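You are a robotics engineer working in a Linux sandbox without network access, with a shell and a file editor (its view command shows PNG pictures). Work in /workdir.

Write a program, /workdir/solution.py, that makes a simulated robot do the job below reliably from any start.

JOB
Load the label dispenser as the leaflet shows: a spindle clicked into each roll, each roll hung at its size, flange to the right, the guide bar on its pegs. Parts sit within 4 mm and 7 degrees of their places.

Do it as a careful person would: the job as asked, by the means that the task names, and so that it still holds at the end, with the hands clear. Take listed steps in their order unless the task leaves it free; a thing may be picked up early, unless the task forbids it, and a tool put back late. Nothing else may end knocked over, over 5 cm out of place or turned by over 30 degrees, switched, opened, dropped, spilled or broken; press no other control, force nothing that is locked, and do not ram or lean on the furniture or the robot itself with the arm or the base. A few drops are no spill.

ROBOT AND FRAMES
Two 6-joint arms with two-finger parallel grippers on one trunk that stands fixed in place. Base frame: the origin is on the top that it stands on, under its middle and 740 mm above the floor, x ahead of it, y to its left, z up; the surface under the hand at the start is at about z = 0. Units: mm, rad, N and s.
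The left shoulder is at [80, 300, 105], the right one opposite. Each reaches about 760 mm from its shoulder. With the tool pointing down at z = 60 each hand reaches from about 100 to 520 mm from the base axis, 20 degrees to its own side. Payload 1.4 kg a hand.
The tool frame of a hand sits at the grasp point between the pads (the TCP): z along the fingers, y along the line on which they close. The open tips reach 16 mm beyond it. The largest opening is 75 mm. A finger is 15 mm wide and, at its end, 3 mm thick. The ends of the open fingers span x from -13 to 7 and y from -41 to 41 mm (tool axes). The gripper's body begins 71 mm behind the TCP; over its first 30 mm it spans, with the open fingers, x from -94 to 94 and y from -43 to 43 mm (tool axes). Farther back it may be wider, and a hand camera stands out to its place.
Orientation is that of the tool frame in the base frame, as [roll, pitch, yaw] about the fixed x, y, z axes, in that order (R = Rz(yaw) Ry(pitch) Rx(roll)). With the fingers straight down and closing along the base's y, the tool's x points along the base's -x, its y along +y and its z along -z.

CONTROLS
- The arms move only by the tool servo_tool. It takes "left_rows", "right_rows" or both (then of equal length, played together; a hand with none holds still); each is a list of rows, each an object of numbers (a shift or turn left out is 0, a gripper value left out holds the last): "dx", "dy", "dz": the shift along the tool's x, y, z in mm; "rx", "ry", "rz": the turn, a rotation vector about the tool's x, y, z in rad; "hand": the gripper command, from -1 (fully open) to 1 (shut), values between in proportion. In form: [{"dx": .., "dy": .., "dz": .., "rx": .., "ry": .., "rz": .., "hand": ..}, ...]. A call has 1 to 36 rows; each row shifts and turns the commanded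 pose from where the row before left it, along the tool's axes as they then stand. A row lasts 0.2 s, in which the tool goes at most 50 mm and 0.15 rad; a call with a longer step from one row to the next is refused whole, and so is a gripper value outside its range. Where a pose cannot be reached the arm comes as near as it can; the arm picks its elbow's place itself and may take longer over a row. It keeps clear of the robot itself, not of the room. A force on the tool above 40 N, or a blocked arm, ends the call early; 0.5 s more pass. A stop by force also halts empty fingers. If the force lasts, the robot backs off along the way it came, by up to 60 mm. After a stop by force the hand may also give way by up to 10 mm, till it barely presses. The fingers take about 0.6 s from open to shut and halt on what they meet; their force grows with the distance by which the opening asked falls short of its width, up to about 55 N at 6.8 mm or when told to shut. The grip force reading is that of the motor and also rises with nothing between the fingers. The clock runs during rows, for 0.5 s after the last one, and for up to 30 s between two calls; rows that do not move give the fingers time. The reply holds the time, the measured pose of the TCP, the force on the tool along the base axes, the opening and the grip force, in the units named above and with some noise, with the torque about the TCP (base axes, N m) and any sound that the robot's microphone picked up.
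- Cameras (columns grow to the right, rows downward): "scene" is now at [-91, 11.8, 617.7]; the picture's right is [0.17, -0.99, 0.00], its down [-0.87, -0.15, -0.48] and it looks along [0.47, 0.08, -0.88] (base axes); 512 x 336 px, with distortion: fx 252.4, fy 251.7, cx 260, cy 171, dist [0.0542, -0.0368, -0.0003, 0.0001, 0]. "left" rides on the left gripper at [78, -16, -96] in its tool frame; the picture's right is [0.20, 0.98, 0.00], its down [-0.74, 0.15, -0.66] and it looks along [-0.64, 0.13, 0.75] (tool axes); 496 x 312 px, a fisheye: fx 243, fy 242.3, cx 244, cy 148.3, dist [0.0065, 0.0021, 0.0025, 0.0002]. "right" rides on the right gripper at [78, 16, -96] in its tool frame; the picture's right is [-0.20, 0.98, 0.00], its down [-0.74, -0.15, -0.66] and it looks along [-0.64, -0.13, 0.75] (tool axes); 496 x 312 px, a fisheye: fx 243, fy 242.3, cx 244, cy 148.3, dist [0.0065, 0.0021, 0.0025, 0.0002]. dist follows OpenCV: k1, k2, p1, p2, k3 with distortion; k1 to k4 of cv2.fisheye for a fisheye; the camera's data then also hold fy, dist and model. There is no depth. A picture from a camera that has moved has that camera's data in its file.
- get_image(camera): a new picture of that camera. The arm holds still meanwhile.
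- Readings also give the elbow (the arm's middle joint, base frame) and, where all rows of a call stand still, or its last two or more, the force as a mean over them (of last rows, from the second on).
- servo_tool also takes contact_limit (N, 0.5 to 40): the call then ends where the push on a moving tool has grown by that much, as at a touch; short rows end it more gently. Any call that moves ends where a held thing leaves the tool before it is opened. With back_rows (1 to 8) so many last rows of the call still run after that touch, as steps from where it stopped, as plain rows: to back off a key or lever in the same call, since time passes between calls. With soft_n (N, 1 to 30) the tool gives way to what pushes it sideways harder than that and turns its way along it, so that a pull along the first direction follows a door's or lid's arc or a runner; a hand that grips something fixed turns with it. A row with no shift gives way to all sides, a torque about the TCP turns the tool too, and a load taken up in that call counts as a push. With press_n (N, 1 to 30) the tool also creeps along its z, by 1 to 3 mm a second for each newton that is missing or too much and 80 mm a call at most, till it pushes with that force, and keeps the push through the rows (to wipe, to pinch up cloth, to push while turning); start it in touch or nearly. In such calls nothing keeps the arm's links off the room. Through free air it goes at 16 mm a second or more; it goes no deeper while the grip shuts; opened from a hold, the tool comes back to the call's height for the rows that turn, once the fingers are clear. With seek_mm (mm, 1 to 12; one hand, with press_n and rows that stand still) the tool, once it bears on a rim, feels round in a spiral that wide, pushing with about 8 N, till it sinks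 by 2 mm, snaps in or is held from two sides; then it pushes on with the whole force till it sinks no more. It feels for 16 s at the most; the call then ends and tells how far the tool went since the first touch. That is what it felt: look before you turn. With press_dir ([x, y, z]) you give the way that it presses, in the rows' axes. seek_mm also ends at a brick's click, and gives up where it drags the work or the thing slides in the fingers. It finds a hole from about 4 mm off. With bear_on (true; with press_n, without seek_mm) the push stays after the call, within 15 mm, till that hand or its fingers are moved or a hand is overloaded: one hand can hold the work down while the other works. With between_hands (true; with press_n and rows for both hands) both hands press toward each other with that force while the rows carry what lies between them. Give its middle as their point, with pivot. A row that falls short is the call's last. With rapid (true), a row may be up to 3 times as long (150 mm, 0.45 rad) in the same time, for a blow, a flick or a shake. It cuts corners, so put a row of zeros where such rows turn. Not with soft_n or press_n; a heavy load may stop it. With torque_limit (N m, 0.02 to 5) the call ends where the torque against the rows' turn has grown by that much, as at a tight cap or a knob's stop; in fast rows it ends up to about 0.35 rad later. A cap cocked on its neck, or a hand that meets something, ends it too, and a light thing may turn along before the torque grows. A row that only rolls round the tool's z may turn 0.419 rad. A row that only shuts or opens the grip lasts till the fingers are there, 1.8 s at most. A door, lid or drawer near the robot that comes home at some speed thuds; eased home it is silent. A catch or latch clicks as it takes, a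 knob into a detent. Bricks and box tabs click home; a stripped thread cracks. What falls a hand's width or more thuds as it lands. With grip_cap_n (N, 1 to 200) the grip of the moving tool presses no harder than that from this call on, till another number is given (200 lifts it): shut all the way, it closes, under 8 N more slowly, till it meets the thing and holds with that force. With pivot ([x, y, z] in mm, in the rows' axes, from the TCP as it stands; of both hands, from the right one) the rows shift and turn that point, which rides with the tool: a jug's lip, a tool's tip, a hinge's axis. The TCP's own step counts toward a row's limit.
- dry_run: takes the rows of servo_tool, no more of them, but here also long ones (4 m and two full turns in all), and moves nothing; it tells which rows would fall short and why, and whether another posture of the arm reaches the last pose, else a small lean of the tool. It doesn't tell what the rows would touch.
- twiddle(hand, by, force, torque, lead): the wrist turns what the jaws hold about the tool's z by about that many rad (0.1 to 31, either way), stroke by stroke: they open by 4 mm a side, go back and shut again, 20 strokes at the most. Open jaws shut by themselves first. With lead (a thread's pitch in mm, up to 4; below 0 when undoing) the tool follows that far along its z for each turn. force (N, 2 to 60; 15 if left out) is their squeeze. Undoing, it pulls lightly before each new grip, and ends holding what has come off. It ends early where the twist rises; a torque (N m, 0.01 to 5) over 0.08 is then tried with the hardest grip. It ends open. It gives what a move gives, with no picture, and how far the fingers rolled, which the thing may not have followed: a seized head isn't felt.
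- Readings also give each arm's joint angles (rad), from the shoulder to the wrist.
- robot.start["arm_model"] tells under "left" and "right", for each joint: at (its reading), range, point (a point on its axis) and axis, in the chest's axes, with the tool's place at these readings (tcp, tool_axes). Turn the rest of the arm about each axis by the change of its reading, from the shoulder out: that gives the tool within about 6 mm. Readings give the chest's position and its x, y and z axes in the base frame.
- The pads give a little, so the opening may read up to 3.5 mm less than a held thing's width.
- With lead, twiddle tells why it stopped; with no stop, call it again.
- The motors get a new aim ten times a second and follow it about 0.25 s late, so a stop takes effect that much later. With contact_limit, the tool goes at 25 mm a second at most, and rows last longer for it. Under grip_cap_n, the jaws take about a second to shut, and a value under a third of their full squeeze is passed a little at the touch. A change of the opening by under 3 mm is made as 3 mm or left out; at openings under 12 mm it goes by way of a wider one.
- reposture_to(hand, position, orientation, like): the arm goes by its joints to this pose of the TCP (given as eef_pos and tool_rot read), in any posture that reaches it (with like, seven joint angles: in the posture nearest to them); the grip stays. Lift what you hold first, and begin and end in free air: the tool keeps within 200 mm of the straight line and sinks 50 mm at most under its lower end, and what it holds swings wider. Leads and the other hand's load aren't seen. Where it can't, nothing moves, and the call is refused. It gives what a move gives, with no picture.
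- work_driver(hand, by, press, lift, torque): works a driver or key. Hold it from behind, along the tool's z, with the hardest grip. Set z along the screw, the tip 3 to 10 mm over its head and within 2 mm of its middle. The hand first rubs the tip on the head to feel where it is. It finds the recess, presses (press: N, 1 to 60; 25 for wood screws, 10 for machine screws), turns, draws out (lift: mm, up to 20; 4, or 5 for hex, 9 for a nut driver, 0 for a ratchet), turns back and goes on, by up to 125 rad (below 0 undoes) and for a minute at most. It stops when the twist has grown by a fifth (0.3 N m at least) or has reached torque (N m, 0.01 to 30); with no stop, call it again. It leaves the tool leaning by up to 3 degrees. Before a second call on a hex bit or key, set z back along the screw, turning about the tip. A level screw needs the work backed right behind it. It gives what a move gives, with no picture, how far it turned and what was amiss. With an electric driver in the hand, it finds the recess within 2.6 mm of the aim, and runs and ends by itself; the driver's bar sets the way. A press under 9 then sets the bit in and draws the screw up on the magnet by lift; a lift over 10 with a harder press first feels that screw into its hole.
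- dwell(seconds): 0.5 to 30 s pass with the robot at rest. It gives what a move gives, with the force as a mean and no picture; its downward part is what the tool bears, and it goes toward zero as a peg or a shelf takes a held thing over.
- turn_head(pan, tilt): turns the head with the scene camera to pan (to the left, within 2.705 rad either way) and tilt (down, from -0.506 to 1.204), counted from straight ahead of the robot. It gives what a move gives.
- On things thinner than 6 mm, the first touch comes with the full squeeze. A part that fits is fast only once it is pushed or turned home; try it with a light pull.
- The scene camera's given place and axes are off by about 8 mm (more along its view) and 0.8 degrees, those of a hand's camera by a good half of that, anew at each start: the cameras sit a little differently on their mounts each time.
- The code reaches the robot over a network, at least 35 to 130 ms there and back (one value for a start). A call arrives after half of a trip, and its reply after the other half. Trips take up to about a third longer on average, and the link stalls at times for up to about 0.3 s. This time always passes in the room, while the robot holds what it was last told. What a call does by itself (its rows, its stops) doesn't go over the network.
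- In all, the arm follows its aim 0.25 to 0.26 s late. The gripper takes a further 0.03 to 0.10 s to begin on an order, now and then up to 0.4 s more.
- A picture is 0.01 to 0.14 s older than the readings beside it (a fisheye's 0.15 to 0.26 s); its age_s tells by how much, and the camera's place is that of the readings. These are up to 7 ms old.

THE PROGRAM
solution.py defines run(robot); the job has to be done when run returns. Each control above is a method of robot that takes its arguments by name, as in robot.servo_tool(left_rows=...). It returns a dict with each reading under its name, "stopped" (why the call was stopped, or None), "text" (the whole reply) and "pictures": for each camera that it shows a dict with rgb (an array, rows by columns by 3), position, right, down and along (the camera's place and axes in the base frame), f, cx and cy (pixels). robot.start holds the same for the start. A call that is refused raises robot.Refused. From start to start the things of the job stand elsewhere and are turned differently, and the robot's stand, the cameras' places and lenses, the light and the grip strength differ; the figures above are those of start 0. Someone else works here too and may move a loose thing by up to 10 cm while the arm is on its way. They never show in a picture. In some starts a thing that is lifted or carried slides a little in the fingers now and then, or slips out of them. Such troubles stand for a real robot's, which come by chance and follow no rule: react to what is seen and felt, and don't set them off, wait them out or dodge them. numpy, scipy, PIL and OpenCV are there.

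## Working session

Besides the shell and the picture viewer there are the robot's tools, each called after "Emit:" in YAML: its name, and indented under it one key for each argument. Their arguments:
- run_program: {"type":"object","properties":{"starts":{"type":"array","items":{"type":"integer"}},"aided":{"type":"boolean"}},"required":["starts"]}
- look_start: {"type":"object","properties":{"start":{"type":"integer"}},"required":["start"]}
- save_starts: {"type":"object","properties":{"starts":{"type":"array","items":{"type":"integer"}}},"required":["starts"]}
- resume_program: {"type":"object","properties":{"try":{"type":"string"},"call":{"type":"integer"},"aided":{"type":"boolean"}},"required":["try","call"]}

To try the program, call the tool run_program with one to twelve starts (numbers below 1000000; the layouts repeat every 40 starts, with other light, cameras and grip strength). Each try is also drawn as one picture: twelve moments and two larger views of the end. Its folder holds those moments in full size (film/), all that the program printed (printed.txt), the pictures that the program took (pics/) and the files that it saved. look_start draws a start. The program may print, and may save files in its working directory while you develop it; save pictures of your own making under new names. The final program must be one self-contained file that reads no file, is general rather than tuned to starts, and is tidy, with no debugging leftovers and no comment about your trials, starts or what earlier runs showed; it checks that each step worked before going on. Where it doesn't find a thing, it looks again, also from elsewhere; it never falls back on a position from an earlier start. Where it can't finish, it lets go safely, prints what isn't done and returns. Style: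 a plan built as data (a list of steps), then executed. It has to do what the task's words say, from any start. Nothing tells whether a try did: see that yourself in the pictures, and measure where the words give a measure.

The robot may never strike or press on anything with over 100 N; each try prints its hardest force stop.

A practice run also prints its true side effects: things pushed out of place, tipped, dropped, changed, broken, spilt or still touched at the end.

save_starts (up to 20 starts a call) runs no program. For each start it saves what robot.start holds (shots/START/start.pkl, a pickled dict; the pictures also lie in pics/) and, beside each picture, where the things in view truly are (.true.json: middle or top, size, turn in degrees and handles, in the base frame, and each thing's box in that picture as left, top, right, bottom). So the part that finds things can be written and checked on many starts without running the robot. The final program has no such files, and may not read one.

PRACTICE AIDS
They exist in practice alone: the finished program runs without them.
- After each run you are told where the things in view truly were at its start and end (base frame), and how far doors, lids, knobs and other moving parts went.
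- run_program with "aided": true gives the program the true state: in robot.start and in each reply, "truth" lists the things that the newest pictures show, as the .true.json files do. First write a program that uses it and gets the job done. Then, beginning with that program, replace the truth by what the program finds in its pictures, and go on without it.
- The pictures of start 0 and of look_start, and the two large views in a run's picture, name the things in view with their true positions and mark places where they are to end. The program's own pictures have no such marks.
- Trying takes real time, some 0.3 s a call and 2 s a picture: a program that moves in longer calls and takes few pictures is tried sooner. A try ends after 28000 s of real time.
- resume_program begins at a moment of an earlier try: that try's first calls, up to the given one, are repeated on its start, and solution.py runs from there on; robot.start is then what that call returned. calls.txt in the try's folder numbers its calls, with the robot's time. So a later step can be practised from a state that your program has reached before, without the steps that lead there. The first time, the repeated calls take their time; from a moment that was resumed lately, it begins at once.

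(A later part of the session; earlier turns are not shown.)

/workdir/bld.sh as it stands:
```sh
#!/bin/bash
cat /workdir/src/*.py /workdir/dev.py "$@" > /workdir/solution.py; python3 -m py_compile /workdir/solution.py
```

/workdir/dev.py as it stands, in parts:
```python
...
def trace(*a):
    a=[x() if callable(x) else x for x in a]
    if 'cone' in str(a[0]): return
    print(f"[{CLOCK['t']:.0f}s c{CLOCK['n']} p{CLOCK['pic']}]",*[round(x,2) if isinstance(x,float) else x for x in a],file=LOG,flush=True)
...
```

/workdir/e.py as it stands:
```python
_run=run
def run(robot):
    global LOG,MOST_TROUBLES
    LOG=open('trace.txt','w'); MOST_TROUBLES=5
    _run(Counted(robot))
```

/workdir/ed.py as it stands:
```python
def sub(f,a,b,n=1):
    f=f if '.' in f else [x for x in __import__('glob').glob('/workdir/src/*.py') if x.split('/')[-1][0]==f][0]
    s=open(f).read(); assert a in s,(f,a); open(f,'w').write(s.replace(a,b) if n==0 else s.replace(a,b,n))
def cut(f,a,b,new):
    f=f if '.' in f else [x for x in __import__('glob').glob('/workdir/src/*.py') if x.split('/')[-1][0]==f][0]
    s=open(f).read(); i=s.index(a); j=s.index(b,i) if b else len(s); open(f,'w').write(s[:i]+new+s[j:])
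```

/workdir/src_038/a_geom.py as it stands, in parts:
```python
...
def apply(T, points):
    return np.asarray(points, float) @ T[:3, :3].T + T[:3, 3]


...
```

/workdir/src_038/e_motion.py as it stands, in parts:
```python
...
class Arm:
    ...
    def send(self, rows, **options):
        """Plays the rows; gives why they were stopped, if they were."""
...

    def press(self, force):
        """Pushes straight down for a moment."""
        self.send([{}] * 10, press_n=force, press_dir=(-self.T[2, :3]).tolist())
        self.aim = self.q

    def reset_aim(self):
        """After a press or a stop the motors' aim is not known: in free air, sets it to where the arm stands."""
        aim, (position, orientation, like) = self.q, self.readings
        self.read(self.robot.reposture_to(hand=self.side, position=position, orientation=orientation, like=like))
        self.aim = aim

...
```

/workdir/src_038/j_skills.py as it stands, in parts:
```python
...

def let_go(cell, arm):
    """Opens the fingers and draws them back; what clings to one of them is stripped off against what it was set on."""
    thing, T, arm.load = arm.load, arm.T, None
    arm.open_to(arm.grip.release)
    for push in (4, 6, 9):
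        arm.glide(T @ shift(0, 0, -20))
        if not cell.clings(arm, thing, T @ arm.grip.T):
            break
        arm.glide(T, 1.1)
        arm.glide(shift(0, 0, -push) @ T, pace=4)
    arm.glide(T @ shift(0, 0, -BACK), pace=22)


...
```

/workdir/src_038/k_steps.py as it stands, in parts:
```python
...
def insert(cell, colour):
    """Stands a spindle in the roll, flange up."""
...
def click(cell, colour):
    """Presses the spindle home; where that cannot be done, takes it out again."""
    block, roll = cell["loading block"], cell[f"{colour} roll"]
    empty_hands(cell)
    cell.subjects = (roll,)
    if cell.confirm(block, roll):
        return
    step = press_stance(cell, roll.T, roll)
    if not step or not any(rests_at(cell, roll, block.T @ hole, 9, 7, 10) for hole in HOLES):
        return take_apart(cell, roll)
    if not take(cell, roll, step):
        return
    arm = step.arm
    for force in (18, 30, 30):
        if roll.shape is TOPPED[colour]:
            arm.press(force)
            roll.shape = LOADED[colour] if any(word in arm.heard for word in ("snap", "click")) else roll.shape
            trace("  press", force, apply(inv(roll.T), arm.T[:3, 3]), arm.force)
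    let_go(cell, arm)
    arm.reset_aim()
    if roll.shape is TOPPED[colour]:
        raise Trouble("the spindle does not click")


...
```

```bash
cd /workdir && cat > /tmp/p1.py <<'EOF'
import sys; sys.path.insert(0,'/workdir')
from ed import *
cut('e','    def press(self','    def reset_aim','''    def press(self, force):
        """Pushes straight down for a moment, then eases off; tells whether a click was heard."""
        down = (-self.T[2, :3]).tolist()
        self.send([{}] * 10, press_n=force, press_dir=down)
        clicked = "snap" in self.heard or "click" in self.heard
        self.send([{}] * 8, press_n=1, press_dir=down)
        self.aim = self.q
        return clicked

''')
cut('k','    for force in (18, 30, 30):','    let_go(cell, arm)','''    if any(arm.press(force) for force in (18, 30, 30)):
        roll.shape = LOADED[colour]
    trace("  press", apply(inv(roll.T), arm.T[:3, 3]), arm.force)
''')
EOF
python3 /tmp/p1.py && ./bld.sh e.py && echo ok
```

```text
ok
```

Emit:
run_program:
  starts: [40,41,42,43,44,45,46,47]
  aided: true

```text
start 40: the program ran to its end; ended at 1026 s after 611 calls; force stops 0; side effects: none; picture: runs/039_start40/film.png
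truly, at the start (base frame, mm): dispenser base middle [290.0, 24.0, 32.0], turned -86.0 degrees; label roll middle [257.0, 266.0, 28.0], turned -78.0 degrees; label roll middle [432.0, 170.0, 10.0], turned 10.0 degrees; label roll middle [179.0, 250.0, 28.0], turned 22.0 degrees; guide bar middle [156.0, 67.0, 6.0], turned 112.0 degrees; roll spindle middle [299.0, -214.0, 15.0], turned 105.0 degrees; roll spindle middle [429.0, -271.0, 15.0], turned -68.0 degrees; roll spindle middle [427.0, -34.0, 15.0], turned -33.0 degrees; cone holder middle [400.0, -322.0, 21.0], turned -90.0 degrees; cone holder middle [315.0, -322.0, 21.0], turned -90.0 degrees; cone dish middle [399.0, -405.0, 6.0], turned -90.0 degrees; loading block middle [257.0, 266.0, 9.0], turned -78.0 degrees; cone dish middle [307.0, -405.0, 6.0], turned -90.0 degrees; cone holder middle [230.0, -322.0, 21.0], turned -90.0 degrees; spindle block middle [310.0, -150.0, 9.0], turned -90.0 degrees; cone dish middle [215.0, -405.0, 6.0], turned -90.0 degrees
truly, at the end (base frame, mm): dispenser base middle [290.0, 24.0, 32.0], turned -86.0 degrees; label roll middle [297.0, 99.0, 52.0], turned 4.0 degrees; label roll middle [303.0, 27.0, 52.0], turned 4.0 degrees; label roll middle [308.0, -44.0, 52.0], turned -176.0 degrees; guide bar middle [263.0, 22.0, 21.0], turned 94.0 degrees; roll spindle middle [303.0, 25.0, 52.0], turned -176.0 degrees; roll spindle middle [308.0, -46.0, 52.0], turned 4.0 degrees; roll spindle middle [297.0, 98.0, 52.0], turned 4.0 degrees
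stand a spindle in roll M: the spindle stops 13 mm above its place
hang roll L at its size: the black roll stops 36 mm above its place
The dispenser is loaded.

start 41: the program ran to its end; ended at 918 s after 596 calls; force stops 0; side effects: none; picture: runs/039_start41/film.png
truly, at the start (base frame, mm): dispenser base middle [366.0, 94.0, 32.0], turned -107.0 degrees; label roll middle [367.0, 401.0, 10.0], turned -74.0 degrees; label roll middle [386.0, 287.0, 28.0], turned -57.0 degrees; label roll middle [249.0, 349.0, 23.0], turned 23.0 degrees; guide bar middle [181.0, 119.0, 6.0], turned -67.0 degrees; roll spindle middle [225.0, -110.0, 28.0], turned 76.0 degrees; roll spindle middle [303.0, -129.0, 28.0], turned 76.0 degrees; roll spindle middle [381.0, -148.0, 28.0], turned 76.0 degrees; cone holder middle [400.0, -272.0, 21.0], turned -90.0 degrees; cone holder middle [315.0, -272.0, 21.0], turned -90.0 degrees; cone dish middle [399.0, -355.0, 6.0], turned -90.0 degrees; loading block middle [310.0, 305.0, 9.0], turned -90.0 degrees; cone dish middle [307.0, -355.0, 6.0], turned -90.0 degrees; cone holder middle [230.0, -272.0, 21.0], turned -90.0 degrees; spindle block middle [303.0, -129.0, 9.0], turned -104.0 degrees; cone dish middle [215.0, -355.0, 6.0], turned -90.0 degrees
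truly, at the end (base frame, mm): dispenser base middle [366.0, 94.0, 32.0], turned -107.0 degrees; label roll middle [400.0, 162.0, 52.0], turned 163.0 degrees; label roll middle [378.0, 93.0, 52.0], turned -17.0 degrees; label roll middle [358.0, 23.0, 52.0], turned -17.0 degrees; guide bar middle [339.0, 102.0, 21.0], turned 73.0 degrees; roll spindle middle [399.0, 160.0, 52.0], turned 163.0 degrees; roll spindle middle [378.0, 92.0, 52.0], turned 163.0 degrees; roll spindle middle [357.0, 21.0, 52.0], turned 163.0 degrees
The dispenser is loaded.

start 42: the program ran to its end; ended at 939 s after 588 calls; force stops 0; side effects: none; picture: runs/039_start42/film.png
truly, at the start (base frame, mm): dispenser base middle [317.0, 125.0, 32.0], turned -88.0 degrees; label roll middle [347.0, 437.0, 10.0], turned 2.0 degrees; label roll middle [373.0, 295.0, 20.0], turned -87.0 degrees; label roll middle [265.0, 435.0, 10.0], turned 81.0 degrees; guide bar middle [139.0, 126.0, 6.0], turned -118.0 degrees; roll spindle middle [133.0, -78.0, 28.0], turned 98.0 degrees; roll spindle middle [212.0, -67.0, 28.0], turned 98.0 degrees; roll spindle middle [392.0, -63.0, 15.0], turned -49.0 degrees; cone dish middle [399.0, -305.0, 6.0], turned -90.0 degrees; cone holder middle [400.0, -222.0, 21.0], turned -90.0 degrees; cone dish middle [307.0, -305.0, 6.0], turned -90.0 degrees; cone holder middle [315.0, -222.0, 21.0], turned -90.0 degrees; loading block middle [294.0, 346.0, 9.0], turned -89.0 degrees; cone holder middle [230.0, -222.0, 21.0], turned -90.0 degrees; thread stand leaflet middle [584.0, -400.0, 133.0], turned -90.0 degrees; cone dish middle [215.0, -305.0, 6.0], turned -90.0 degrees
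truly, at the end (base frame, mm): dispenser base middle [317.0, 125.0, 32.0], turned -88.0 degrees; label roll middle [328.0, 199.0, 52.0], turned -178.0 degrees; label roll middle [330.0, 127.0, 52.0], turned 2.0 degrees; label roll middle [333.0, 56.0, 52.0], turned 2.0 degrees; guide bar middle [290.0, 125.0, 21.0], turned -88.0 degrees; roll spindle middle [333.0, 54.0, 52.0], turned 2.0 degrees; roll spindle middle [330.0, 125.0, 52.0], turned -178.0 degrees; roll spindle middle [328.0, 198.0, 52.0], turned -178.0 degrees
The dispenser is loaded.

start 43: the program ran to its end; ended at 904 s after 569 calls; force stops 0; side effects: none; picture: runs/039_start43/film.png
truly, at the start (base frame, mm): dispenser base middle [332.0, -29.0, 32.0], turned -94.0 degrees; label roll middle [204.0, 304.0, 10.0], turned 104.0 degrees; label roll middle [286.0, 243.0, 25.0], turned 80.0 degrees; label roll middle [128.0, 196.0, 28.0], turned -114.0 degrees; guide bar middle [172.0, -63.0, 6.0], turned 106.0 degrees; roll spindle middle [183.0, -247.0, 28.0], turned 90.0 degrees; roll spindle middle [263.0, -247.0, 28.0], turned 90.0 degrees; roll spindle middle [343.0, -247.0, 28.0], turned 90.0 degrees; cone holder middle [350.0, -372.0, 21.0], turned -90.0 degrees; spindle block middle [263.0, -247.0, 9.0], turned -90.0 degrees; cone holder middle [265.0, -372.0, 21.0], turned -90.0 degrees; cone dish middle [349.0, -455.0, 6.0], turned -90.0 degrees; loading block middle [235.0, 199.0, 9.0], turned -85.0 degrees; cone dish middle [257.0, -455.0, 6.0], turned -90.0 degrees; cone holder middle [180.0, -372.0, 21.0], turned -90.0 degrees; thread stand leaflet middle [534.0, -550.0, 133.0], turned -90.0 degrees
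truly, at the end (base frame, mm): dispenser base middle [332.0, -29.0, 32.0], turned -94.0 degrees; label roll middle [349.0, 44.0, 52.0], turned 175.0 degrees; label roll middle [344.0, -28.0, 52.0], turned 176.0 degrees; label roll middle [339.0, -99.0, 52.0], turned -4.0 degrees; guide bar middle [304.0, -27.0, 21.0], turned 86.0 degrees; roll spindle middle [343.0, -30.0, 52.0], turned -4.0 degrees; roll spindle middle [349.0, 43.0, 52.0], turned -5.0 degrees; roll spindle middle [339.0, -100.0, 52.0], turned -4.0 degrees
The dispenser is loaded.

start 44: the program ran to its end; ended at 938 s after 597 calls; force stops 0; side effects: none; picture: runs/039_start44/film.png
truly, at the start (base frame, mm): dispenser base middle [298.0, 47.0, 32.0], turned -91.0 degrees; label roll middle [320.0, 277.0, 28.0], turned -96.0 degrees; label roll middle [409.0, 148.0, 10.0], turned 73.0 degrees; label roll middle [240.0, 310.0, 28.0], turned 13.0 degrees; guide bar middle [148.0, 17.0, 6.0], turned -100.0 degrees; roll spindle middle [176.0, -224.0, 15.0], turned 152.0 degrees; roll spindle middle [280.0, -153.0, 28.0], turned 85.0 degrees; roll spindle middle [413.0, 13.0, 15.0], turned -175.0 degrees; cone holder middle [400.0, -322.0, 21.0], turned -90.0 degrees; loading block middle [320.0, 277.0, 9.0], turned -96.0 degrees; cone holder middle [315.0, -322.0, 21.0], turned -90.0 degrees; cone dish middle [399.0, -405.0, 6.0], turned -90.0 degrees; cone dish middle [307.0, -405.0, 6.0], turned -90.0 degrees; cone holder middle [230.0, -322.0, 21.0], turned -90.0 degrees; spindle block middle [280.0, -153.0, 9.0], turned -95.0 degrees; cone dish middle [215.0, -405.0, 6.0], turned -90.0 degrees
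truly, at the end (base frame, mm): dispenser base middle [298.0, 47.0, 32.0], turned -91.0 degrees; label roll middle [311.0, 121.0, 52.0], turned -1.0 degrees; label roll middle [310.0, 49.0, 52.0], turned 179.0 degrees; label roll middle [310.0, -23.0, 52.0], turned 180.0 degrees; guide bar middle [270.0, 47.0, 21.0], turned -91.0 degrees; roll spindle middle [310.0, -25.0, 52.0], turned 0.0 degrees; roll spindle middle [310.0, 47.0, 52.0], turned -1.0 degrees; roll spindle middle [311.0, 120.0, 52.0], turned 179.0 degrees
hang roll L at its size: the black roll stops 35 mm above its place
The dispenser is loaded.

start 45: the program ran to its end; ended at 1194 s after 727 calls; force stops 0; side effects: none; picture: runs/039_start45/film.png
truly, at the start (base frame, mm): dispenser base middle [245.0, -35.0, 32.0], turned -90.0 degrees; label roll middle [273.0, 243.0, 28.0], turned -88.0 degrees; label roll middle [374.0, 67.0, 10.0], turned -151.0 degrees; label roll middle [157.0, 269.0, 24.0], turned 100.0 degrees; guide bar middle [94.0, 59.0, 6.0], turned 99.0 degrees; roll spindle middle [316.0, -269.0, 15.0], turned 21.0 degrees; roll spindle middle [260.0, -200.0, 28.0], turned 90.0 degrees; roll spindle middle [340.0, -200.0, 28.0], turned 90.0 degrees; cone holder middle [350.0, -372.0, 21.0], turned -90.0 degrees; loading block middle [273.0, 243.0, 9.0], turned -88.0 degrees; cone holder middle [265.0, -372.0, 21.0], turned -90.0 degrees; spindle block middle [260.0, -200.0, 9.0], turned -90.0 degrees; cone dish middle [349.0, -455.0, 6.0], turned -90.0 degrees; cone dish middle [257.0, -455.0, 6.0], turned -90.0 degrees; cone holder middle [180.0, -372.0, 21.0], turned -90.0 degrees; label dispenser leaflet middle [529.0, 59.0, 133.0],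 turned -90.0 degrees
truly, at the end (base frame, mm): dispenser base middle [258.0, 34.0, 32.0], turned -89.0 degrees; label roll middle [269.0, 108.0, 52.0], turned -179.0 degrees; label roll middle [269.0, 37.0, 52.0], turned 1.0 degrees; label roll middle [271.0, -35.0, 52.0], turned -179.0 degrees; guide bar middle [230.0, 34.0, 21.0], turned 91.0 degrees; roll spindle middle [272.0, -37.0, 52.0], turned 1.0 degrees; roll spindle middle [269.0, 106.0, 52.0], turned -179.0 degrees; roll spindle middle [269.0, 35.0, 52.0], turned 1.0 degrees
stand a spindle in roll L: the spindle stops 11 mm above its place
The dispenser is loaded.

start 46: the program ran to its end; ended at 1025 s after 629 calls; force stops 0; side effects: none; picture: runs/039_start46/film.png
truly, at the start (base frame, mm): dispenser base middle [273.0, 57.0, 32.0], turned -88.0 degrees; label roll middle [337.0, 319.0, 28.0], turned 63.0 degrees; label roll middle [416.0, 167.0, 10.0], turned 37.0 degrees; label roll middle [244.0, 313.0, 28.0], turned 86.0 degrees; guide bar middle [153.0, 52.0, 6.0], turned -76.0 degrees; roll spindle middle [201.0, -235.0, 15.0], turned -80.0 degrees; roll spindle middle [368.0, -226.0, 15.0], turned 4.0 degrees; roll spindle middle [398.0, 41.0, 15.0], turned 147.0 degrees; cone holder middle [400.0, -322.0, 21.0], turned -90.0 degrees; cone holder middle [315.0, -322.0, 21.0], turned -90.0 degrees; cone dish middle [399.0, -405.0, 6.0], turned -90.0 degrees; loading block middle [267.0, 301.0, 9.0], turned -94.0 degrees; cone dish middle [307.0, -405.0, 6.0], turned -90.0 degrees; cone holder middle [230.0, -322.0, 21.0], turned -90.0 degrees; spindle block middle [310.0, -150.0, 9.0], turned -90.0 degrees; cone dish middle [215.0, -405.0, 6.0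], turned -90.0 degrees
truly, at the end (base frame, mm): dispenser base middle [273.0, 57.0, 32.0], turned -88.0 degrees; label roll middle [284.0, 131.0, 52.0], turned -178.0 degrees; label roll middle [286.0, 58.0, 52.0], turned 2.0 degrees; label roll middle [287.0, -12.0, 52.0], turned 2.0 degrees; guide bar middle [246.0, 56.0, 21.0], turned -88.0 degrees; roll spindle middle [288.0, -14.0, 52.0], turned 2.0 degrees; roll spindle middle [286.0, 56.0, 52.0], turned 2.0 degrees; roll spindle middle [284.0, 129.0, 52.0], turned 2.0 degrees
stand a spindle in roll M: the right hand is held back
The dispenser is loaded.

start 47: the program ran to its end; ended at 813 s after 543 calls; force stops 0; side effects: none; picture: runs/039_start47/film.png
truly, at the start (base frame, mm): dispenser base middle [319.0, 30.0, 32.0], turned -80.0 degrees; label roll middle [251.0, 353.0, 10.0], turned 9.0 degrees; label roll middle [280.0, 244.0, 28.0], turned -40.0 degrees; label roll middle [178.0, 252.0, 28.0], turned 14.0 degrees; guide bar middle [169.0, 33.0, 6.0], turned -105.0 degrees; roll spindle middle [151.0, -183.0, 28.0], turned 101.0 degrees; roll spindle middle [229.0, -168.0, 28.0], turned 101.0 degrees; roll spindle middle [308.0, -153.0, 28.0], turned 101.0 degrees; cone holder middle [400.0, -322.0, 21.0], turned -90.0 degrees; cone holder middle [315.0, -322.0, 21.0], turned -90.0 degrees; cone dish middle [399.0, -405.0, 6.0], turned -90.0 degrees; loading block middle [258.0, 258.0, 9.0], turned -86.0 degrees; cone dish middle [307.0, -405.0, 6.0], turned -90.0 degrees; cone holder middle [230.0, -322.0, 21.0], turned -90.0 degrees; spindle block middle [229.0, -168.0, 9.0], turned -79.0 degrees; cone dish middle [215.0, -405.0, 6.0], turned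 -90.0 degrees
truly, at the end (base frame, mm): dispenser base middle [319.0, 30.0, 32.0], turned -80.0 degrees; label roll middle [319.0, 106.0, 52.0], turned -170.0 degrees; label roll middle [331.0, 34.0, 52.0], turned -170.0 degrees; label roll middle [344.0, -37.0, 52.0], turned -170.0 degrees; guide bar middle [292.0, 26.0, 21.0], turned -80.0 degrees; roll spindle middle [344.0, -39.0, 52.0], turned 10.0 degrees; roll spindle middle [331.0, 33.0, 52.0], turned 10.0 degrees; roll spindle middle [319.0, 104.0, 52.0], turned -170.0 degrees
The dispenser is loaded.
```

```bash
cd /workdir && cp -r src src_039; grep -h -A1 " press " runs/039*/trace.txt | grep -v '^--' | awk '{printf "%s%s", $0, (NR%2?" ":"\n")}' | sed 's/\[[0-9]*s c[0-9]* p[0-9]*\]//g' | head -12; for s in 40 44; do grep -B16 "TROUBLE.*roll stops" runs/039_start$s/trace.txt | cut -c1-190; echo; done; grep -B8 -A3 "TROUBLE" runs/039_start46/trace.txt | cut -c1-400
```

```text
   press [-0.06  0.89 29.11] [-0.9 -0.7  4.7]    clings? 0.87 0.84
   press [-1.22  0.67 29.45] [ 0.1 -0.2  4.5]    clings? 0.84 0.82
   press [-0.12 -0.71 30.52] [-0.8  0.7  4. ]    clings? 0.83 0.77
   press [-0.05 -0.86 29.8 ] [-2.8  0.6  4.8]    clings? 0.82 0.8
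   press [-0.41  0.89 29.09] [-5.3 -0.9  6. ]    clings? 0.84 0.83
   press [-0.46  0.15 29.12] [-2.6  0.2  4.4]    clings? 0.8 0.77
   press [ 2.55  0.31 30.12] [-0.4 -0.8  5.2]    clings? 0.85 0.83
   press [-0.71 -0.18 28.37] [-1.1 -0.9  4.9]    clings? 0.8 0.79
   press [-0.86 -0.75 29.15] [-2.   0.1  5.7]    clings? 0.82 0.79
   press [-0.16  0.51 29.28] [-1.3  1.7  4.8]    clings? 0.86 0.81
   press [-1.32  0.91 29.66] [-0.6  1.2  4.9]    clings? 0.83 0.81
   press [-0.01  0.34 29.86] [0.3 0.2 5.4]    clings? 0.82 0.76
[655s c376 p376]   in hand 0.83 [-0.18  0.19 -1.   -0.19 -0.1  -0.  ] err [-0.9  1.   0.7] t1
[655s c376 p376] == hang roll L at its size
[655s c376 p376] black roll pass>R w56z3t90 c2.8
[669s c381 p381]   in hand 0.79 [-0.2   0.26 -1.   -0.55 -0.38 -0.  ] err [-1.5 -1.4 -1.1] t57
[670s c383 p383]   pass 0.79 [-0.61  2.58  0.94 -0.24 -0.03 -0.24] [-0.6   2.68 -0.12  0.06 -0.08  0.16]
[677s c387 p383]   shut right 54.1
[682s c391 p391]   in hand 0.78 [-0.49 -0.05 -0.43 -0.    0.56 -0.14] err [-1.5  0.9 -0.8] t57
[685s c392 p391] == hang roll L at its size
[685s c392 p391] black roll put R w56z3t89 tilt15 c1.4
[692s c395 p395]   in hand 0.8 [ 0.   -0.02 -1.06 -0.    0.35 -0.06] err [-1.7 -1.   0.5] t91
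[692s c395 p395]   sight dispenser 0.8 [301.    24.28   0.52] 0 err [-1.5 -0.6  0.5] t0
[696s c399 p399]   in hand 0.79 [ 0.02  0.   -1.09  0.    0.25  0.05] err [-0.4 -2.   0.2] t90
[696s c399 p399]   sight dispenser 0.8 [302.27  23.4    0.4 ] 0 err [-0.3 -1.4  0.4] t0
[701s c403 p399]    lower [1.22 2.41 4.12] [1.1 4.5 3.4]
[702s c404 p399]    lower [0.73 2.5  3.63] [0.8 4.1 4.9]
[704s c405 p399]    lower [0.63 2.19 3.26] [0.  1.5 4.2]
[706s c406 p399] TROUBLE the black roll stops 36 mm above its place

[545s c330 p330]   in hand 0.79 [ 0.36  0.62 -0.9  -0.57 -1.94 -0.01] err [-0.4 -1.2 -1.1] t57
[547s c332 p332]   pass 0.77 [-0.12  1.6  -0.94  0.16  0.86 -0.72] [-0.42  1.82 -1.11  0.46  1.91 -1.48]
[554s c337 p332]   shut right 54.8
[558s c341 p341]   in hand 0.76 [ 0.87 -0.52 -0.74  0.01  0.84  0.71] err [-1.3  0.3 -2.3] t57
[562s c342 p341] == hang roll L at its size
[562s c342 p341] black roll put R w56z2t89 tilt15 c1.5
[569s c345 p345]   in hand 0.76 [ 1.2  -0.48 -1.2   0.    0.54  0.52] err [-0.9  0.3 -0.1] t91
[569s c345 p345]   sight dispenser 0.77 [309.86  47.06   0.61] 0 err [-0.7  0.2  0.6] t0
[572s c349 p349]   in hand 0.77 [ 1.24 -0.47 -1.23  0.    0.54  0.45] err [-0.6  0.1 -0.1] t90
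[572s c349 p349]   sight dispenser 0.77 [310.66  46.44   0.74] 0 err [ 0.1 -0.5  0.7] t0
[578s c355 p349]       glide [[-0.6, -0.4, 1.1], [-0.0, 0.3, 5.4], [0.9, -0.1, 0.6], [-0.6, -0.9, 1.1], [1.2, 0.1, -0.7], [0.5, -0.7, 0.4]]
[580s c356 p349]    lower [0.89 2.62 3.58] [2.3 5.  3.4]
[581s c357 p349]    lower [0.7  2.4  3.19] [1.9 3.6 5.1]
[582s c358 p349]    lower [0.9 2.  3. ] [1.8 5.6 7.2]
[585s c360 p349]    lower [-0.4   1.04 16.03] [0.8 3.4 7.2]
[586s c361 p349]    lower [ 0.29 -0.12 15.1 ] [2.3 3.1 9.2]
[588s c362 p349] TROUBLE the black roll stops 35 mm above its place

[272s c132 p125]       glide [[1.3, -1.1, 3.5], [-1.5, 1.6, 3.5], [1.3, 0.0, 0.8], [-2.4, 0.8, -4.7], [1.6, 0.1, 1.3], [-0.9, -0.8, -0.3], [1.2, 0.3, 1.3]]
[274s c133 p125]    lower [-0.25 -0.2  24.66] [-1.5 -2.9  0.9]
[275s c134 p125]    lower [ 0.56 -0.41 17.06] [-0.8 -0.6  0.1]
[277s c135 p125]    lower [-1.21  1.13 12.01] [0.7 1.3 1.4]
[278s c136 p125]    lower [ 2.28  1.47 10.04] [0.8 3.7 2.5]
[279s c137 p125]    lower [1.2  3.18 8.28] [-2.1 -5.3  2.6]
[279s c137 p125]    peck [0. 0. 0.] 8.28
[286s c141 p125]       glide [[2.3, 2.2, 10.7], [0.8, 1.5, 7.6], [-0.9, -0.5, 4.5], [2.1, 0.7, 4.0]]
[286s c141 p125] TROUBLE the right hand is held back
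[298s c148 p148]   sight guide bar 0.71 [152.38  52.63   6.11] 0 err [-0.6  0.6  0.1] t0
[298s c148 p148]   sight white roll 0.86 [341.12 293.85  28.01] 0 err [-2.9  0.9  0. ] t0
[298s c148 p148]   sight black roll 0.74 [414.46 170.17   7.44] 0 err [-1.5  3.2 -2.6] t0
```

```bash
cd /workdir && for s in 40 45; do grep -B45 -A12 "TROUBLE.*spindle stops" runs/039_start$s/trace.txt | grep -v -e glide -e "lower.* [23][0-9]\.[0-9]* *\] " | cut -c1-120; echo; done
```

```text
[201s c74 p74]   sight spindle 0.83 [425.76 -34.06  13.62] 67 err [-1.2 -0.1 -1.4] t67
[208s c80 p74]   shut right 10.6
[213s c84 p84]   in hand 0.85 [ 0.41 -0.68 -2.76  0.47  0.01 -0.81] err [-0.7  0.8 -1.5] t67
[213s c84 p84] == stand a spindle in roll M
[213s c84 p84] spindle put R w12z22t-60 tilt60 c2.1
[219s c87 p87]   in hand 0.87 [ 0.99 -0.52 -3.82  0.2  -0.44 -0.35] err [1.2 1.1 0.4] t1
[219s c87 p87]   sight white roll 0.87 [256.73 266.3   28.66] 1 err [-0.3  0.3  0.7] t0
[223s c91 p91]   in hand 0.87 [ 1.15 -0.39 -3.99  0.06 -0.43 -0.11] err [-0.5  1.9 -0.2] t0
[223s c91 p91]   sight white roll 0.86 [254.58 266.42  28.08] 1 err [-2.4  0.4  0.1] t0
[236s c102 p91]    lower [ 1.22 -0.14 14.11] [1.  0.8 1.4]
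[238s c103 p91]    lower [-0.4   2.65 11.82] [ 0.2 -2.2  1.6]
[239s c104 p91]    lower [2.3  1.54 9.98] [-0.4 -2.3  1.4]
[240s c105 p91]    lower [0.73 2.11 9.37] [-0.4 -2.8  3.6]
[240s c105 p91]    peck [0. 0. 0.] 9.37
[252s c113 p91]    lower [ 1.7   3.26 14.07] [0.1 0.4 3.2]
[253s c114 p91]    lower [-0.07  3.84 13.75] [-0.2 -0.8  2.7]
[253s c114 p91]    peck [3.5 0.  0. ] 13.75
[264s c121 p91]    lower [ 1.47  1.3  14.27] [-1.2 -0.3  3. ]
[266s c122 p91]    lower [-0.38  3.13 13.89] [ 0.2 -1.1  2.7]
[267s c123 p91]    lower [ 1.99  2.46 13.52] [-0.5 -1.2  3.4]
[267s c123 p91]    peck [-3.5  0.   0. ] 13.52
[279s c131 p91]    lower [-0.82  1.3  14.48] [0.5 0.8 2.5]
[281s c132 p91]    lower [ 1.88  1.66 13.58] [-0.2 -1.3  2.8]
[282s c133 p91]    lower [-0.21  2.65 13.62] [-0.1 -2.1  4.6]
[282s c133 p91]    peck [1.75 3.04 0.  ] 13.62
[293s c140 p91]    lower [ 1.31  0.24 11.91] [0.  0.9 1. ]
[294s c141 p91]    lower [ 0.09  3.6  11.2 ] [0.3 0.3 3.5]
[296s c142 p91]    lower [1.88 2.68 9.75] [-0.7 -0.5  2.4]
[296s c142 p91]    peck [-1.75 -3.04  0.  ] 9.75
[306s c149 p91]    lower [-0.32  0.2  10.67] [-0.6 -1.7  1.7]
[307s c150 p91]    lower [ 0.4   3.51 10.36] [-0.2 -4.6  3.6]
[308s c151 p91]    lower [2.49 2.92 9.71] [-1.1 -2.1  3.8]
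[308s c151 p91]    peck [-1.75  3.04  0.  ] 9.71
[320s c158 p91]    lower [ 0.3   1.81 13.31] [-0.5 -1.5  2.2]
[321s c159 p91]    lower [-0.49  2.   12.69] [-0.7 -0.9  3.7]
[321s c159 p91]    peck [ 1.75 -3.04  0.  ] 12.69
[324s c160 p91] TROUBLE the spindle stops 13 mm above its place
[333s c166 p166]   sight guide bar 0.75 [153.96  67.47   6.05] 0 err [-2.   0.5  0. ] t0
[333s c166 p166]   sight white roll 0.86 [254.64 261.85  27.97] 0 err [-0.4  0.9 -0. ] t0
[333s c166 p166]   sight black roll 0.69 [424.28 167.72  18.95] 13 err [-7.7 -2.3  8.9] t0
[333s c166 p166]   sight blue roll 0.79 [177.74 249.77  27.34] 1 err [-0.3  1.8 -0.7] t0
[333s c166 p166]   sight spindle 0.8 [ 427.54 -270.     14.6 ] 67 err [-1.5  1.  -0.4] t67
[333s c166 p166]   sight spindle 0.69 [ 293.73 -210.77   14.55] 67 err [-5.3  3.2 -0.5] t67
[333s c166 p166] == lay roll M on the loading block
[343s c169 p169]   sight loading block 0.87 [254.95 262.74   1.24] 0 err [-1.1 -0.3  1.2] t0
[343s c169 p169]   sight white roll 0.92 [253.99 260.73  28.43] 0 err [-1.  -0.3  0.4] t0
[343s c169 p169] == stand a spindle in roll M
[343s c169 p169] spindle put R w12z22t-60 tilt60 c2.1
[354s c173 p173]   in hand 0.87 [ 0.87 -0.14 -3.88 -0.05 -0.55  0.08] err [-0.6  2.4  0.8] t0

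[481s c259 p259]   sight spindle block 0.81 [ 260.05 -199.33   -0.27] 0 err [ 0.   0.7 -0.3] t0
[481s c259 p259]   sight spindle 0.76 [ 339.8  -199.82   28.8 ] 1 err [-0.2  0.2  0.8] t0
[488s c265 p259]   shut right 10.6
[494s c269 p269]   in hand 0.84 [-1.18 -0.09  0.91  0.13  0.29 -0.13] err [1.3 2.5 1.4] t1
[494s c269 p269] == stand a spindle in roll L
[494s c269 p269] spindle put R w12z23t-45 tilt45 c1.5
[499s c272 p272]   in hand 0.83 [-1.47 -0.08  1.61  0.08  0.84 -0.08] err [-2.8  4.   1.7] t1
[499s c272 p272]   sight black roll 0.84 [269.34 248.75  28.49] 0 err [-2.7  3.8  0.5] t0
[504s c277 p277]   in hand 0.85 [-1.34 -0.07  1.47  0.13  0.98 -0.13] err [-2.8  3.9  3.1] t0
[504s c277 p277]   sight loading block 0.89 [269.91 247.31   2.26] 1 err [-3.1  4.2  2.3] t0
[504s c277 p277]   sight black roll 0.82 [269.12 248.38  30.37] 0 err [-2.9  3.4  2.4] t0
[518s c288 p277]    lower [-1.04  1.24 14.98] [0.9 1.4 1.5]
[519s c289 p277]    lower [1.1  2.45 9.74] [1.  2.2 2.4]
[520s c290 p277]    lower [2.6  5.16 8.88] [0.  1.9 3.2]
[522s c291 p277]    lower [0.7  4.78 9.37] [0.7 1.6 1.9]
[522s c291 p277]    peck [0. 0. 0.] 9.37
[531s c297 p277]    lower [ 0.3   3.05 13.09] [ 0.  -0.6  3. ]
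[532s c298 p277]    lower [ 1.07  2.97 12.78] [-1.  -0.6  4.7]
[532s c298 p277]    peck [3.5 0.  0. ] 12.78
[538s c301 p277]    lower [-2.23  2.07 13.79] [ 0.2 -0.4  2.5]
[539s c302 p277]    lower [ 1.44  2.7  13.28] [0.  2.2 3.1]
[540s c303 p277]    lower [-1.27  3.74 12.73] [ 0.  -1.7  4.4]
[540s c303 p277]    peck [-3.5  0.   0. ] 12.73
[555s c313 p277]    lower [ 0.92  3.69 13.32] [-1.2 -1.2  2.2]
[556s c314 p277]    lower [ 0.79  4.03 12.18] [1.2 6.  5.3]
[556s c314 p277]    peck [1.75 3.04 0.  ] 12.18
[566s c321 p277]    lower [-1.22  2.82 13.52] [1.6 0.3 2.7]
[568s c322 p277]    lower [ 2.4   3.91 12.99] [0.5 4.3 6.5]
[569s c323 p277]    lower [ 0.06  4.66 12.46] [2.  3.  6.7]
[569s c323 p277]    peck [-1.75 -3.04  0.  ] 12.46
[582s c331 p277]    lower [ 0.42  3.16 13.64] [2.1 4.7 3.4]
[583s c332 p277]    lower [ 0.35  2.85 12.61] [-1.5 -4.4  2.2]
[584s c333 p277]    lower [-0.33  3.05 12.6 ] [0.7 1.3 4. ]
[584s c333 p277]    peck [-1.75  3.04  0.  ] 12.6
[596s c341 p277]    lower [-1.1   2.86 12.95] [0.2 2.4 3.3]
[597s c342 p277]    lower [ 1.6  3.5 12.4] [1.  5.1 4.9]
[598s c343 p277]    lower [-0.82  3.35 10.56] [-0.4 -3.   2.9]
[598s c343 p277]    peck [ 1.75 -3.04  0.  ] 10.56
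[601s c344 p277] TROUBLE the spindle stops 11 mm above its place
[610s c350 p350]   sight guide bar 0.79 [93.15 59.41  6.21] 0 err [-0.9  0.4  0.2] t0
[610s c350 p350]   sight black roll 0.75 [266.75 241.32  27.91] 0 err [-4.2 -0.7 -0.1] t0
[610s c350 p350]   sight blue roll 0.81 [153.22 270.9   23.95] 33 err [-2.8  0.9  1. ] t33
[610s c350 p350]   sight spindle 0.8 [ 315.24 -268.89   13.4 ] 66 err [-0.8  0.1 -1.6] t67
[610s c350 p350] == lay roll L on the loading block
[620s c353 p353]   sight loading block 0.87 [273.92 245.44   0.69] 0 err [0.9 2.4 0.7] t0
[620s c353 p353]   sight black roll 0.8 [272.32 244.52  28.08] 0 err [1.3 2.5 0.1] t0
[620s c353 p353] == stand a spindle in roll L
[620s c353 p353] spindle put R w12z23t-46 tilt46 c1.5
[632s c357 p357]   in hand 0.84 [-1.53 -0.12  1.7   0.08  0.94 -0.08] err [-1.8  3.8  1.5] t0
[632s c357 p357]   sight loading block 0.88 [269.14 246.7    1.23] 0 err [-3.9  3.7  1.2] t0
[632s c357 p357]   sight black roll 0.83 [268.16 245.23  28.79] 0 err [-2.8  3.2  0.8] t0
```

```bash
cd /workdir; ls; wc -l src/*.py; cat mk.sh bld.sh; cat e.py
```

```text
__pycache__
bld.sh
cal.py
cam.py
cands.pkl
d0.txt
d1.txt
dev.py
dry.out
dry.py
dry_old.out
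e.py
e1.py
e2.py
e3.py
e4.py
e5.py
e6.py
e7.py
ed.py
fg.py
fitd.pkl
fitd.py
fits.py
hs.py
k1.py
kin.py
lay
lib0.py
mk.sh
mock.py
mont.py
o1.txt
o2.txt
old_vision.py
p.py
pics
pl.py
r.py
recs0.pkl
recs21.pkl
rs.sh
runs
shots
solution.py
src
src_024
src_026
src_029
src_038
src_039
start0
sv.py
t.py
t0.py
t1.py
tab.py
tones.py
top.py
tplot.py
tr.sh
up.py
v
x.py
x1.py
x2.py
x3.py
y.py
zoom.py
   196 src/a_geom.py
   211 src/b_vision.py
    99 src/c_things.py
   100 src/d_arm.py
   219 src/e_motion.py
   125 src/f_find.py
   353 src/g_cell.py
   118 src/h_calib.py
   178 src/i_grips.py
   258 src/j_skills.py
   211 src/k_steps.py
  2068 total
#!/bin/bash
# dev: run a script after the sources
cat /workdir/src/*.py /workdir/dev.py "$1" > /tmp/t_$$.py; shift; OMP_NUM_THREADS=1 OPENBLAS_NUM_THREADS=1 python3 /tmp/t_$$.py "$@"
#!/bin/bash
cat /workdir/src/*.py /workdir/dev.py "$@" > /workdir/solution.py; python3 -m py_compile /workdir/solution.py
_run=run
def run(robot):
    global LOG,MOST_TROUBLES
    LOG=open('trace.txt','w'); MOST_TROUBLES=5
    _run(Counted(robot))
```

```bash
cd /workdir; cat src/j_skills.py
```

```text
# ---------------------------------------------------------------- taking, passing and putting

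PECKS = np.array([(0, 0), (1, 0), (-1, 0), (0.5, 0.87), (-0.5, -0.87), (-0.5, 0.87), (0.5, -0.87),
                  (1.5, 0.87), (-1.5, -0.87), (-1.5, 0.87), (1.5, -0.87), (2, 0), (-2, 0), (0, 1.73), (0, -1.73)])


class Goal:
    """A pose on a base. The thing enters it from so far above, and may drop the last few mm into it."""

    def __init__(self, base, local, entry, drop=0.0):
        self.base, self.local, self.entry, self.drop = base, shift(0, 0, drop) @ local, entry - drop, drop

    def pose(self):
        return self.base.T @ self.local


def hover(cell, arm, T):
    """Brings the tool to T, with the other arm out of the way."""
    cell.park(cell.other(arm))
    if differs(arm.T, T, 8, 4):
        cell.go(arm, arm.solve(T))


def back_off(arm):
    arm.glide(arm.T @ shift(0, 0, -BACK), pace=22)


def grasp(arm, thing, grip, T):
    """From behind T along the fingers to T; shuts them there."""
    arm.glide(T @ shift(0, 0, -26), 1.5, 20)
    arm.glide(T @ shift(0, 0, -10))
    arm.glide(T, 1.1)
    arm.send([{"hand": 1}, {}])
    trace("  shut", arm.side, arm.width)
    if not arm.holds(grip):
        arm.open_to(grip.opening)
        back_off(arm)
        raise thing.lost("is not between the fingers")
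    arm.load, arm.grip, arm.fumbles = thing, copy.copy(grip), 0


def let_go(cell, arm):
    """Opens the fingers and draws them back; what clings to one of them is stripped off against what it was set on."""
    thing, T, arm.load = arm.load, arm.T, None
    arm.open_to(arm.grip.release)
    for push in (4, 6, 9):
        arm.glide(T @ shift(0, 0, -20))
        if not cell.clings(arm, thing, T @ arm.grip.T):
            break
        arm.glide(T, 1.1)
        arm.glide(shift(0, 0, -push) @ T, pace=4)
    arm.glide(T @ shift(0, 0, -BACK), pace=22)


def take(cell, thing, take):
    """Grasps a resting thing; tells whether it lay as planned for."""
    arm, planned = take.arm, thing.T
    arm.open_to(take.grip.opening)
    hover(cell, arm, take.T @ shift(0, 0, -BACK))
    cell.watch(arm, thing)
    T = thing.T @ inv(planned) @ take.T
    if differs(thing.T, planned, 5, 9) or arm.balks_at(T):
        return False
    grasp(arm, thing, take.grip, T)
    return True


def lift(cell, arm):
    arm.glide(shift(0, 0, 20) @ arm.T, pace=8)
    arm.glide(shift(0, 0, LIFT - 20) @ arm.T, pace=20)
    cell.measure(cell.look(arm.side), arm)


def pass_on(cell, thing, meeting):
    giver, taker = meeting.giver, cell.other(meeting.giver)
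    cell.park(taker)
    cell.go(giver, meeting.posture)
    taker.open_to(meeting.taken.opening)
    planned, held = giver.T @ meeting.between, giver.grip.T
    cell.go(taker, taker.solve(planned @ shift(0, 0, -BACK)))
    cell.measure(cell.look(giver.side), giver)
    if differs(giver.grip.T, held, 7, 8):
        return
    view, start = cell.unhidden(cell.look(taker.side), thing), giver.T @ giver.grip.T
    seen = max((pin_down(view, thing.shape, T, spread(3, 1.5), False, HELD)
                for T in (start, match(view, thing.shape, start, 10, False)[2])), key=lambda s: s.score)
    T = aligned(thing.shape, seen.T, planned @ meeting.taken.T) @ inv(meeting.taken.T)
    trace("  pass", seen.score, gap(seen.T, start) * [1, 1, 1, 57, 57, 57], gap(T, planned) * [1, 1, 1, 57, 57, 57])
    if seen.score < 0.48 or differs(T, planned, 15, 12):
        raise Trouble(f"the {thing.name} is not held out as planned")
    grasp(taker, thing, meeting.taken, T)
    giver.load = None
    giver.open_to(giver.grip.release)
    back_off(giver)
    cell.measure(cell.look(taker.side), taker)
    cell.park(giver)


def lower(arm, T):
    """Down to T in short steps; gives the height that is left where the thing meets something first."""
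    left, stalls = arm.T[2, 3] - T[2, 3], 0
    while left > 1.3 and stalls < 2:
        arm.glide(shift(0, 0, max(left - 8, -0.5)) @ T, pace=6)
        before, left = left, arm.T[2, 3] - T[2, 3]
        stalls = stalls + 1 if before - left < 0.25 * min(before, 8) else 0
        trace("   lower", gap(arm.T, T)[:3], arm.force)
    return left


def feel_in(arm, T, asides):
    """Down to T; while the thing bears on a rim, lifts it and tries a little aside. Gives the height left, and where."""
    left = 0.0
    for aside in asides:
        if left:
            arm.glide(pose(None, aside + (left + 4) * EZ) @ T, 0.7, 6)
        left = lower(arm, pose(None, aside) @ T)
        trace("   peck", aside, left)
        if left < 3:
            break
    return left, aside


def drop_in(arm, T):
    return feel_in(arm, T, 3.5 * PECKS[:7] @ np.eye(2, 3))[0]


def slot_in(arm, T):
    """Lowers a roll between its walls, then with its plain face close by one of them, so that the flange passes the other."""
    axis, above = (T @ arm.grip.T)[:3, 2], None
    for height, aside in ((33, 1.0), (20, -1.7), (0, 0)):
        if above:
            arm.glide(pose(None, above * EZ + aside * axis) @ T, pace=6)
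        left, above = lower(arm, pose(None, height * EZ + aside * axis) @ T), height
        if left > 3:
            break
    return left + height


def thread(arm, T):
    """Puts the bar's hole between the fingers on its peg, then sweeps the far end over the other peg till it is caught."""
    end = np.sign(inv(arm.grip.T)[0, 3])
    hole = T @ arm.grip.T @ shift(end * PEG[0], 0, -6)

    def tipped(height, rise, swing=0.0):
        return shift(0, 0, height) @ hole @ turn(swing * DEG * EZ) @ turn(end * rise * DEG * EY) @ inv(hole) @ T

    arm.glide(tipped(23, 2), 0.7)
    left, aside = feel_in(arm, tipped(9, 2), 2.5 * PECKS @ hole[:3, :2].T)
    if left > 3:
        return left + 9
    hole, T, swings = pose(None, aside) @ hole, pose(None, aside) @ T, []
    for swing, rise in ((0, 0), (1.6, 0), (-1.6, 0), (1.6, 0), (-2.4, -2), (2.4, -2), (-2, -2), (2, -2)):
        arm.move([arm.solve(tipped(9, rise, swing))], pace=2)
        swings.append((swing, gap(arm.T, T)[5] / DEG))
        trace("   swept", swings[-1], gap(arm.T, T)[:3])
        if len(swings) > 2:
            told, done = np.abs(np.subtract(*swings[-2:]))
            if told - done > 1.5:
                arm.glide(tipped(9, rise))
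                return lower(arm, tipped(0, rise))
    return 18


def put(cell, thing, goal, ending):
    """Sets the held thing down at its goal, still in the grip; tells whether all stood as planned for."""
    arm, above = ending.arm, shift(0, 0, LIFT) @ ending.T
    hover(cell, arm, above)
    if cell.hides(cell.watch(arm, goal.base), goal.base):
        cell.peer(arm, goal.base.T[:3, 3], 190)
        cell.watch(arm, goal.base)
        hover(cell, arm, above)
    for looks in range(4):
        T = aligned(thing.shape, goal.pose(), arm.T @ arm.grip.T) @ inv(arm.grip.T)
        if differs(T, ending.T, 6, 5) or (not looks and arm.balks_at(T)):
            return False
        if goal.entry < 20 or looks == 3 or (looks and norm(gap(T, arm.T)[:2]) < 1.8):
            break
        arm.glide(shift(0, 0, goal.entry + 3) @ T, 1.2)
        cell.watch(arm, goal.base)
    arm.glide(shift(0, 0, goal.entry) @ T, 0.7)
    left = (thread if thing.shape is BAR else slot_in if thing.shape in LOADED.values() else drop_in)(arm, T)
    if left > 3:
        arm.glide(shift(0, 0, LIFT) @ T)
        raise Trouble(f"the {thing.name} stops {left:.0f} mm above its place")
    thing.T, thing.near = shift(0, 0, -goal.drop) @ goal.pose(), True
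    return True


def set_aside(cell, arm):
    """Lays what the hand holds on a free spot of the desk, as low as it goes."""
    thing, grip = arm.load, arm.grip
    hand = np.vstack([apply(T, limb.points) for limb, T in hand_limbs(arm.side, np.eye(4), grip.release)])
    resting_turns = [(spin @ turn(tilt * DEG * EY) @ twist @ inv(grip.T))[:3, :3] for spin in SPINS
                     for tilt, _ in RESTS[thing.shape] for twist in spins_of(thing.shape, 6)]
    turns = np.vstack([resting_turns, TURNS])
    turns = turns[turns[:, 2, 2] < -0.4]
    heights = np.maximum(2 - (turns[:, 2] @ apply(grip.T, thing.shape.corners).T).min(1), 5 - (turns[:, 2] @ hand.T).min(1))
    lowest = np.argsort(heights + turns[:, 2] @ grip.T[:3, 3])[:40]
    places = sorted(itertools.product(range(150, 460, 30), range(-450, 460, 30)),
                    key=lambda p: 0.3 * norm(p - arm.T[:2, 3]) + abs(norm(p - BASES[arm.side][:2]) - 300))
    room, others = cell.room(thing), Room([POST, *STAND, *cell.fences, *cell.solids(thing)])
    for margin, k, place in itertools.product((30, 10), lowest, places):
        T = pose(turns[k], (*place, heights[k]))
        postures = arm.solve(np.array([T, shift(0, 0, LIFT) @ T, T @ shift(0, 0, -BACK)]))
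        if (arm.leeway(postures).min() > 0.05
                and others.clearance([(limb, T @ at) for limb, at in arm.burden()], margin + 1, margin) > margin
                and all(arm.clearance(q, room, grip.release, (), 4, 3) > 3 for q in postures)):
            hover(cell, arm, shift(0, 0, LIFT) @ T)
            arm.glide(shift(0, 0, 25) @ T)
            lower(arm, T)
            thing.T, thing.near = arm.T @ grip.T, False
            return let_go(cell, arm)
    raise Trouble(f"there is no room to lay the {thing.name} down")


def empty_hands(cell, but=None):
    """Lays down all but one thing, and that too if its grip has brought troubles."""
    for arm in cell.arms.values():
        if arm.load and (arm.load is not but or arm.fumbles > 1):
            set_aside(cell, arm)


def clear_away(cell, thing):
    """Moves a thing that is in the way, or that lies badly for its goal, to a free spot."""
    empty_hands(cell)
    if not cell.confirm(thing):
        takes = ways_to_take(cell, thing)
        if not takes:
            thing.near = False
            raise thing.lost("seems to lie where no grip serves")
        if take(cell, thing, takes[0]):
            lift(cell, takes[0].arm)
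            set_aside(cell, takes[0].arm)


def advance(cell, thing, goal):
    """Does the next part of getting the thing to its goal: a look, a grasp, a pass or the setting down."""
    empty_hands(cell, thing)
    cell.subjects = thing, goal.base
    if cell.confirm(goal.base, thing):
        return
    step = Planner(cell, thing, goal).next_step()
    trace(thing.name, lambda: say(cell, thing, step))
    if step is None:
        clear_away(cell, thing)
    elif isinstance(step, Meeting):
        pass_on(cell, thing, step)
    elif not cell.holder(thing):
        if take(cell, thing, step):
            lift(cell, step.arm)
    elif put(cell, thing, goal, step):
        let_go(cell, step.arm)
        cell.tally()
        cell.subjects = (thing if thing in cell.things else goal.base,)
        with suppress(Trouble):
            cell.watch(step.arm, *cell.subjects)
```

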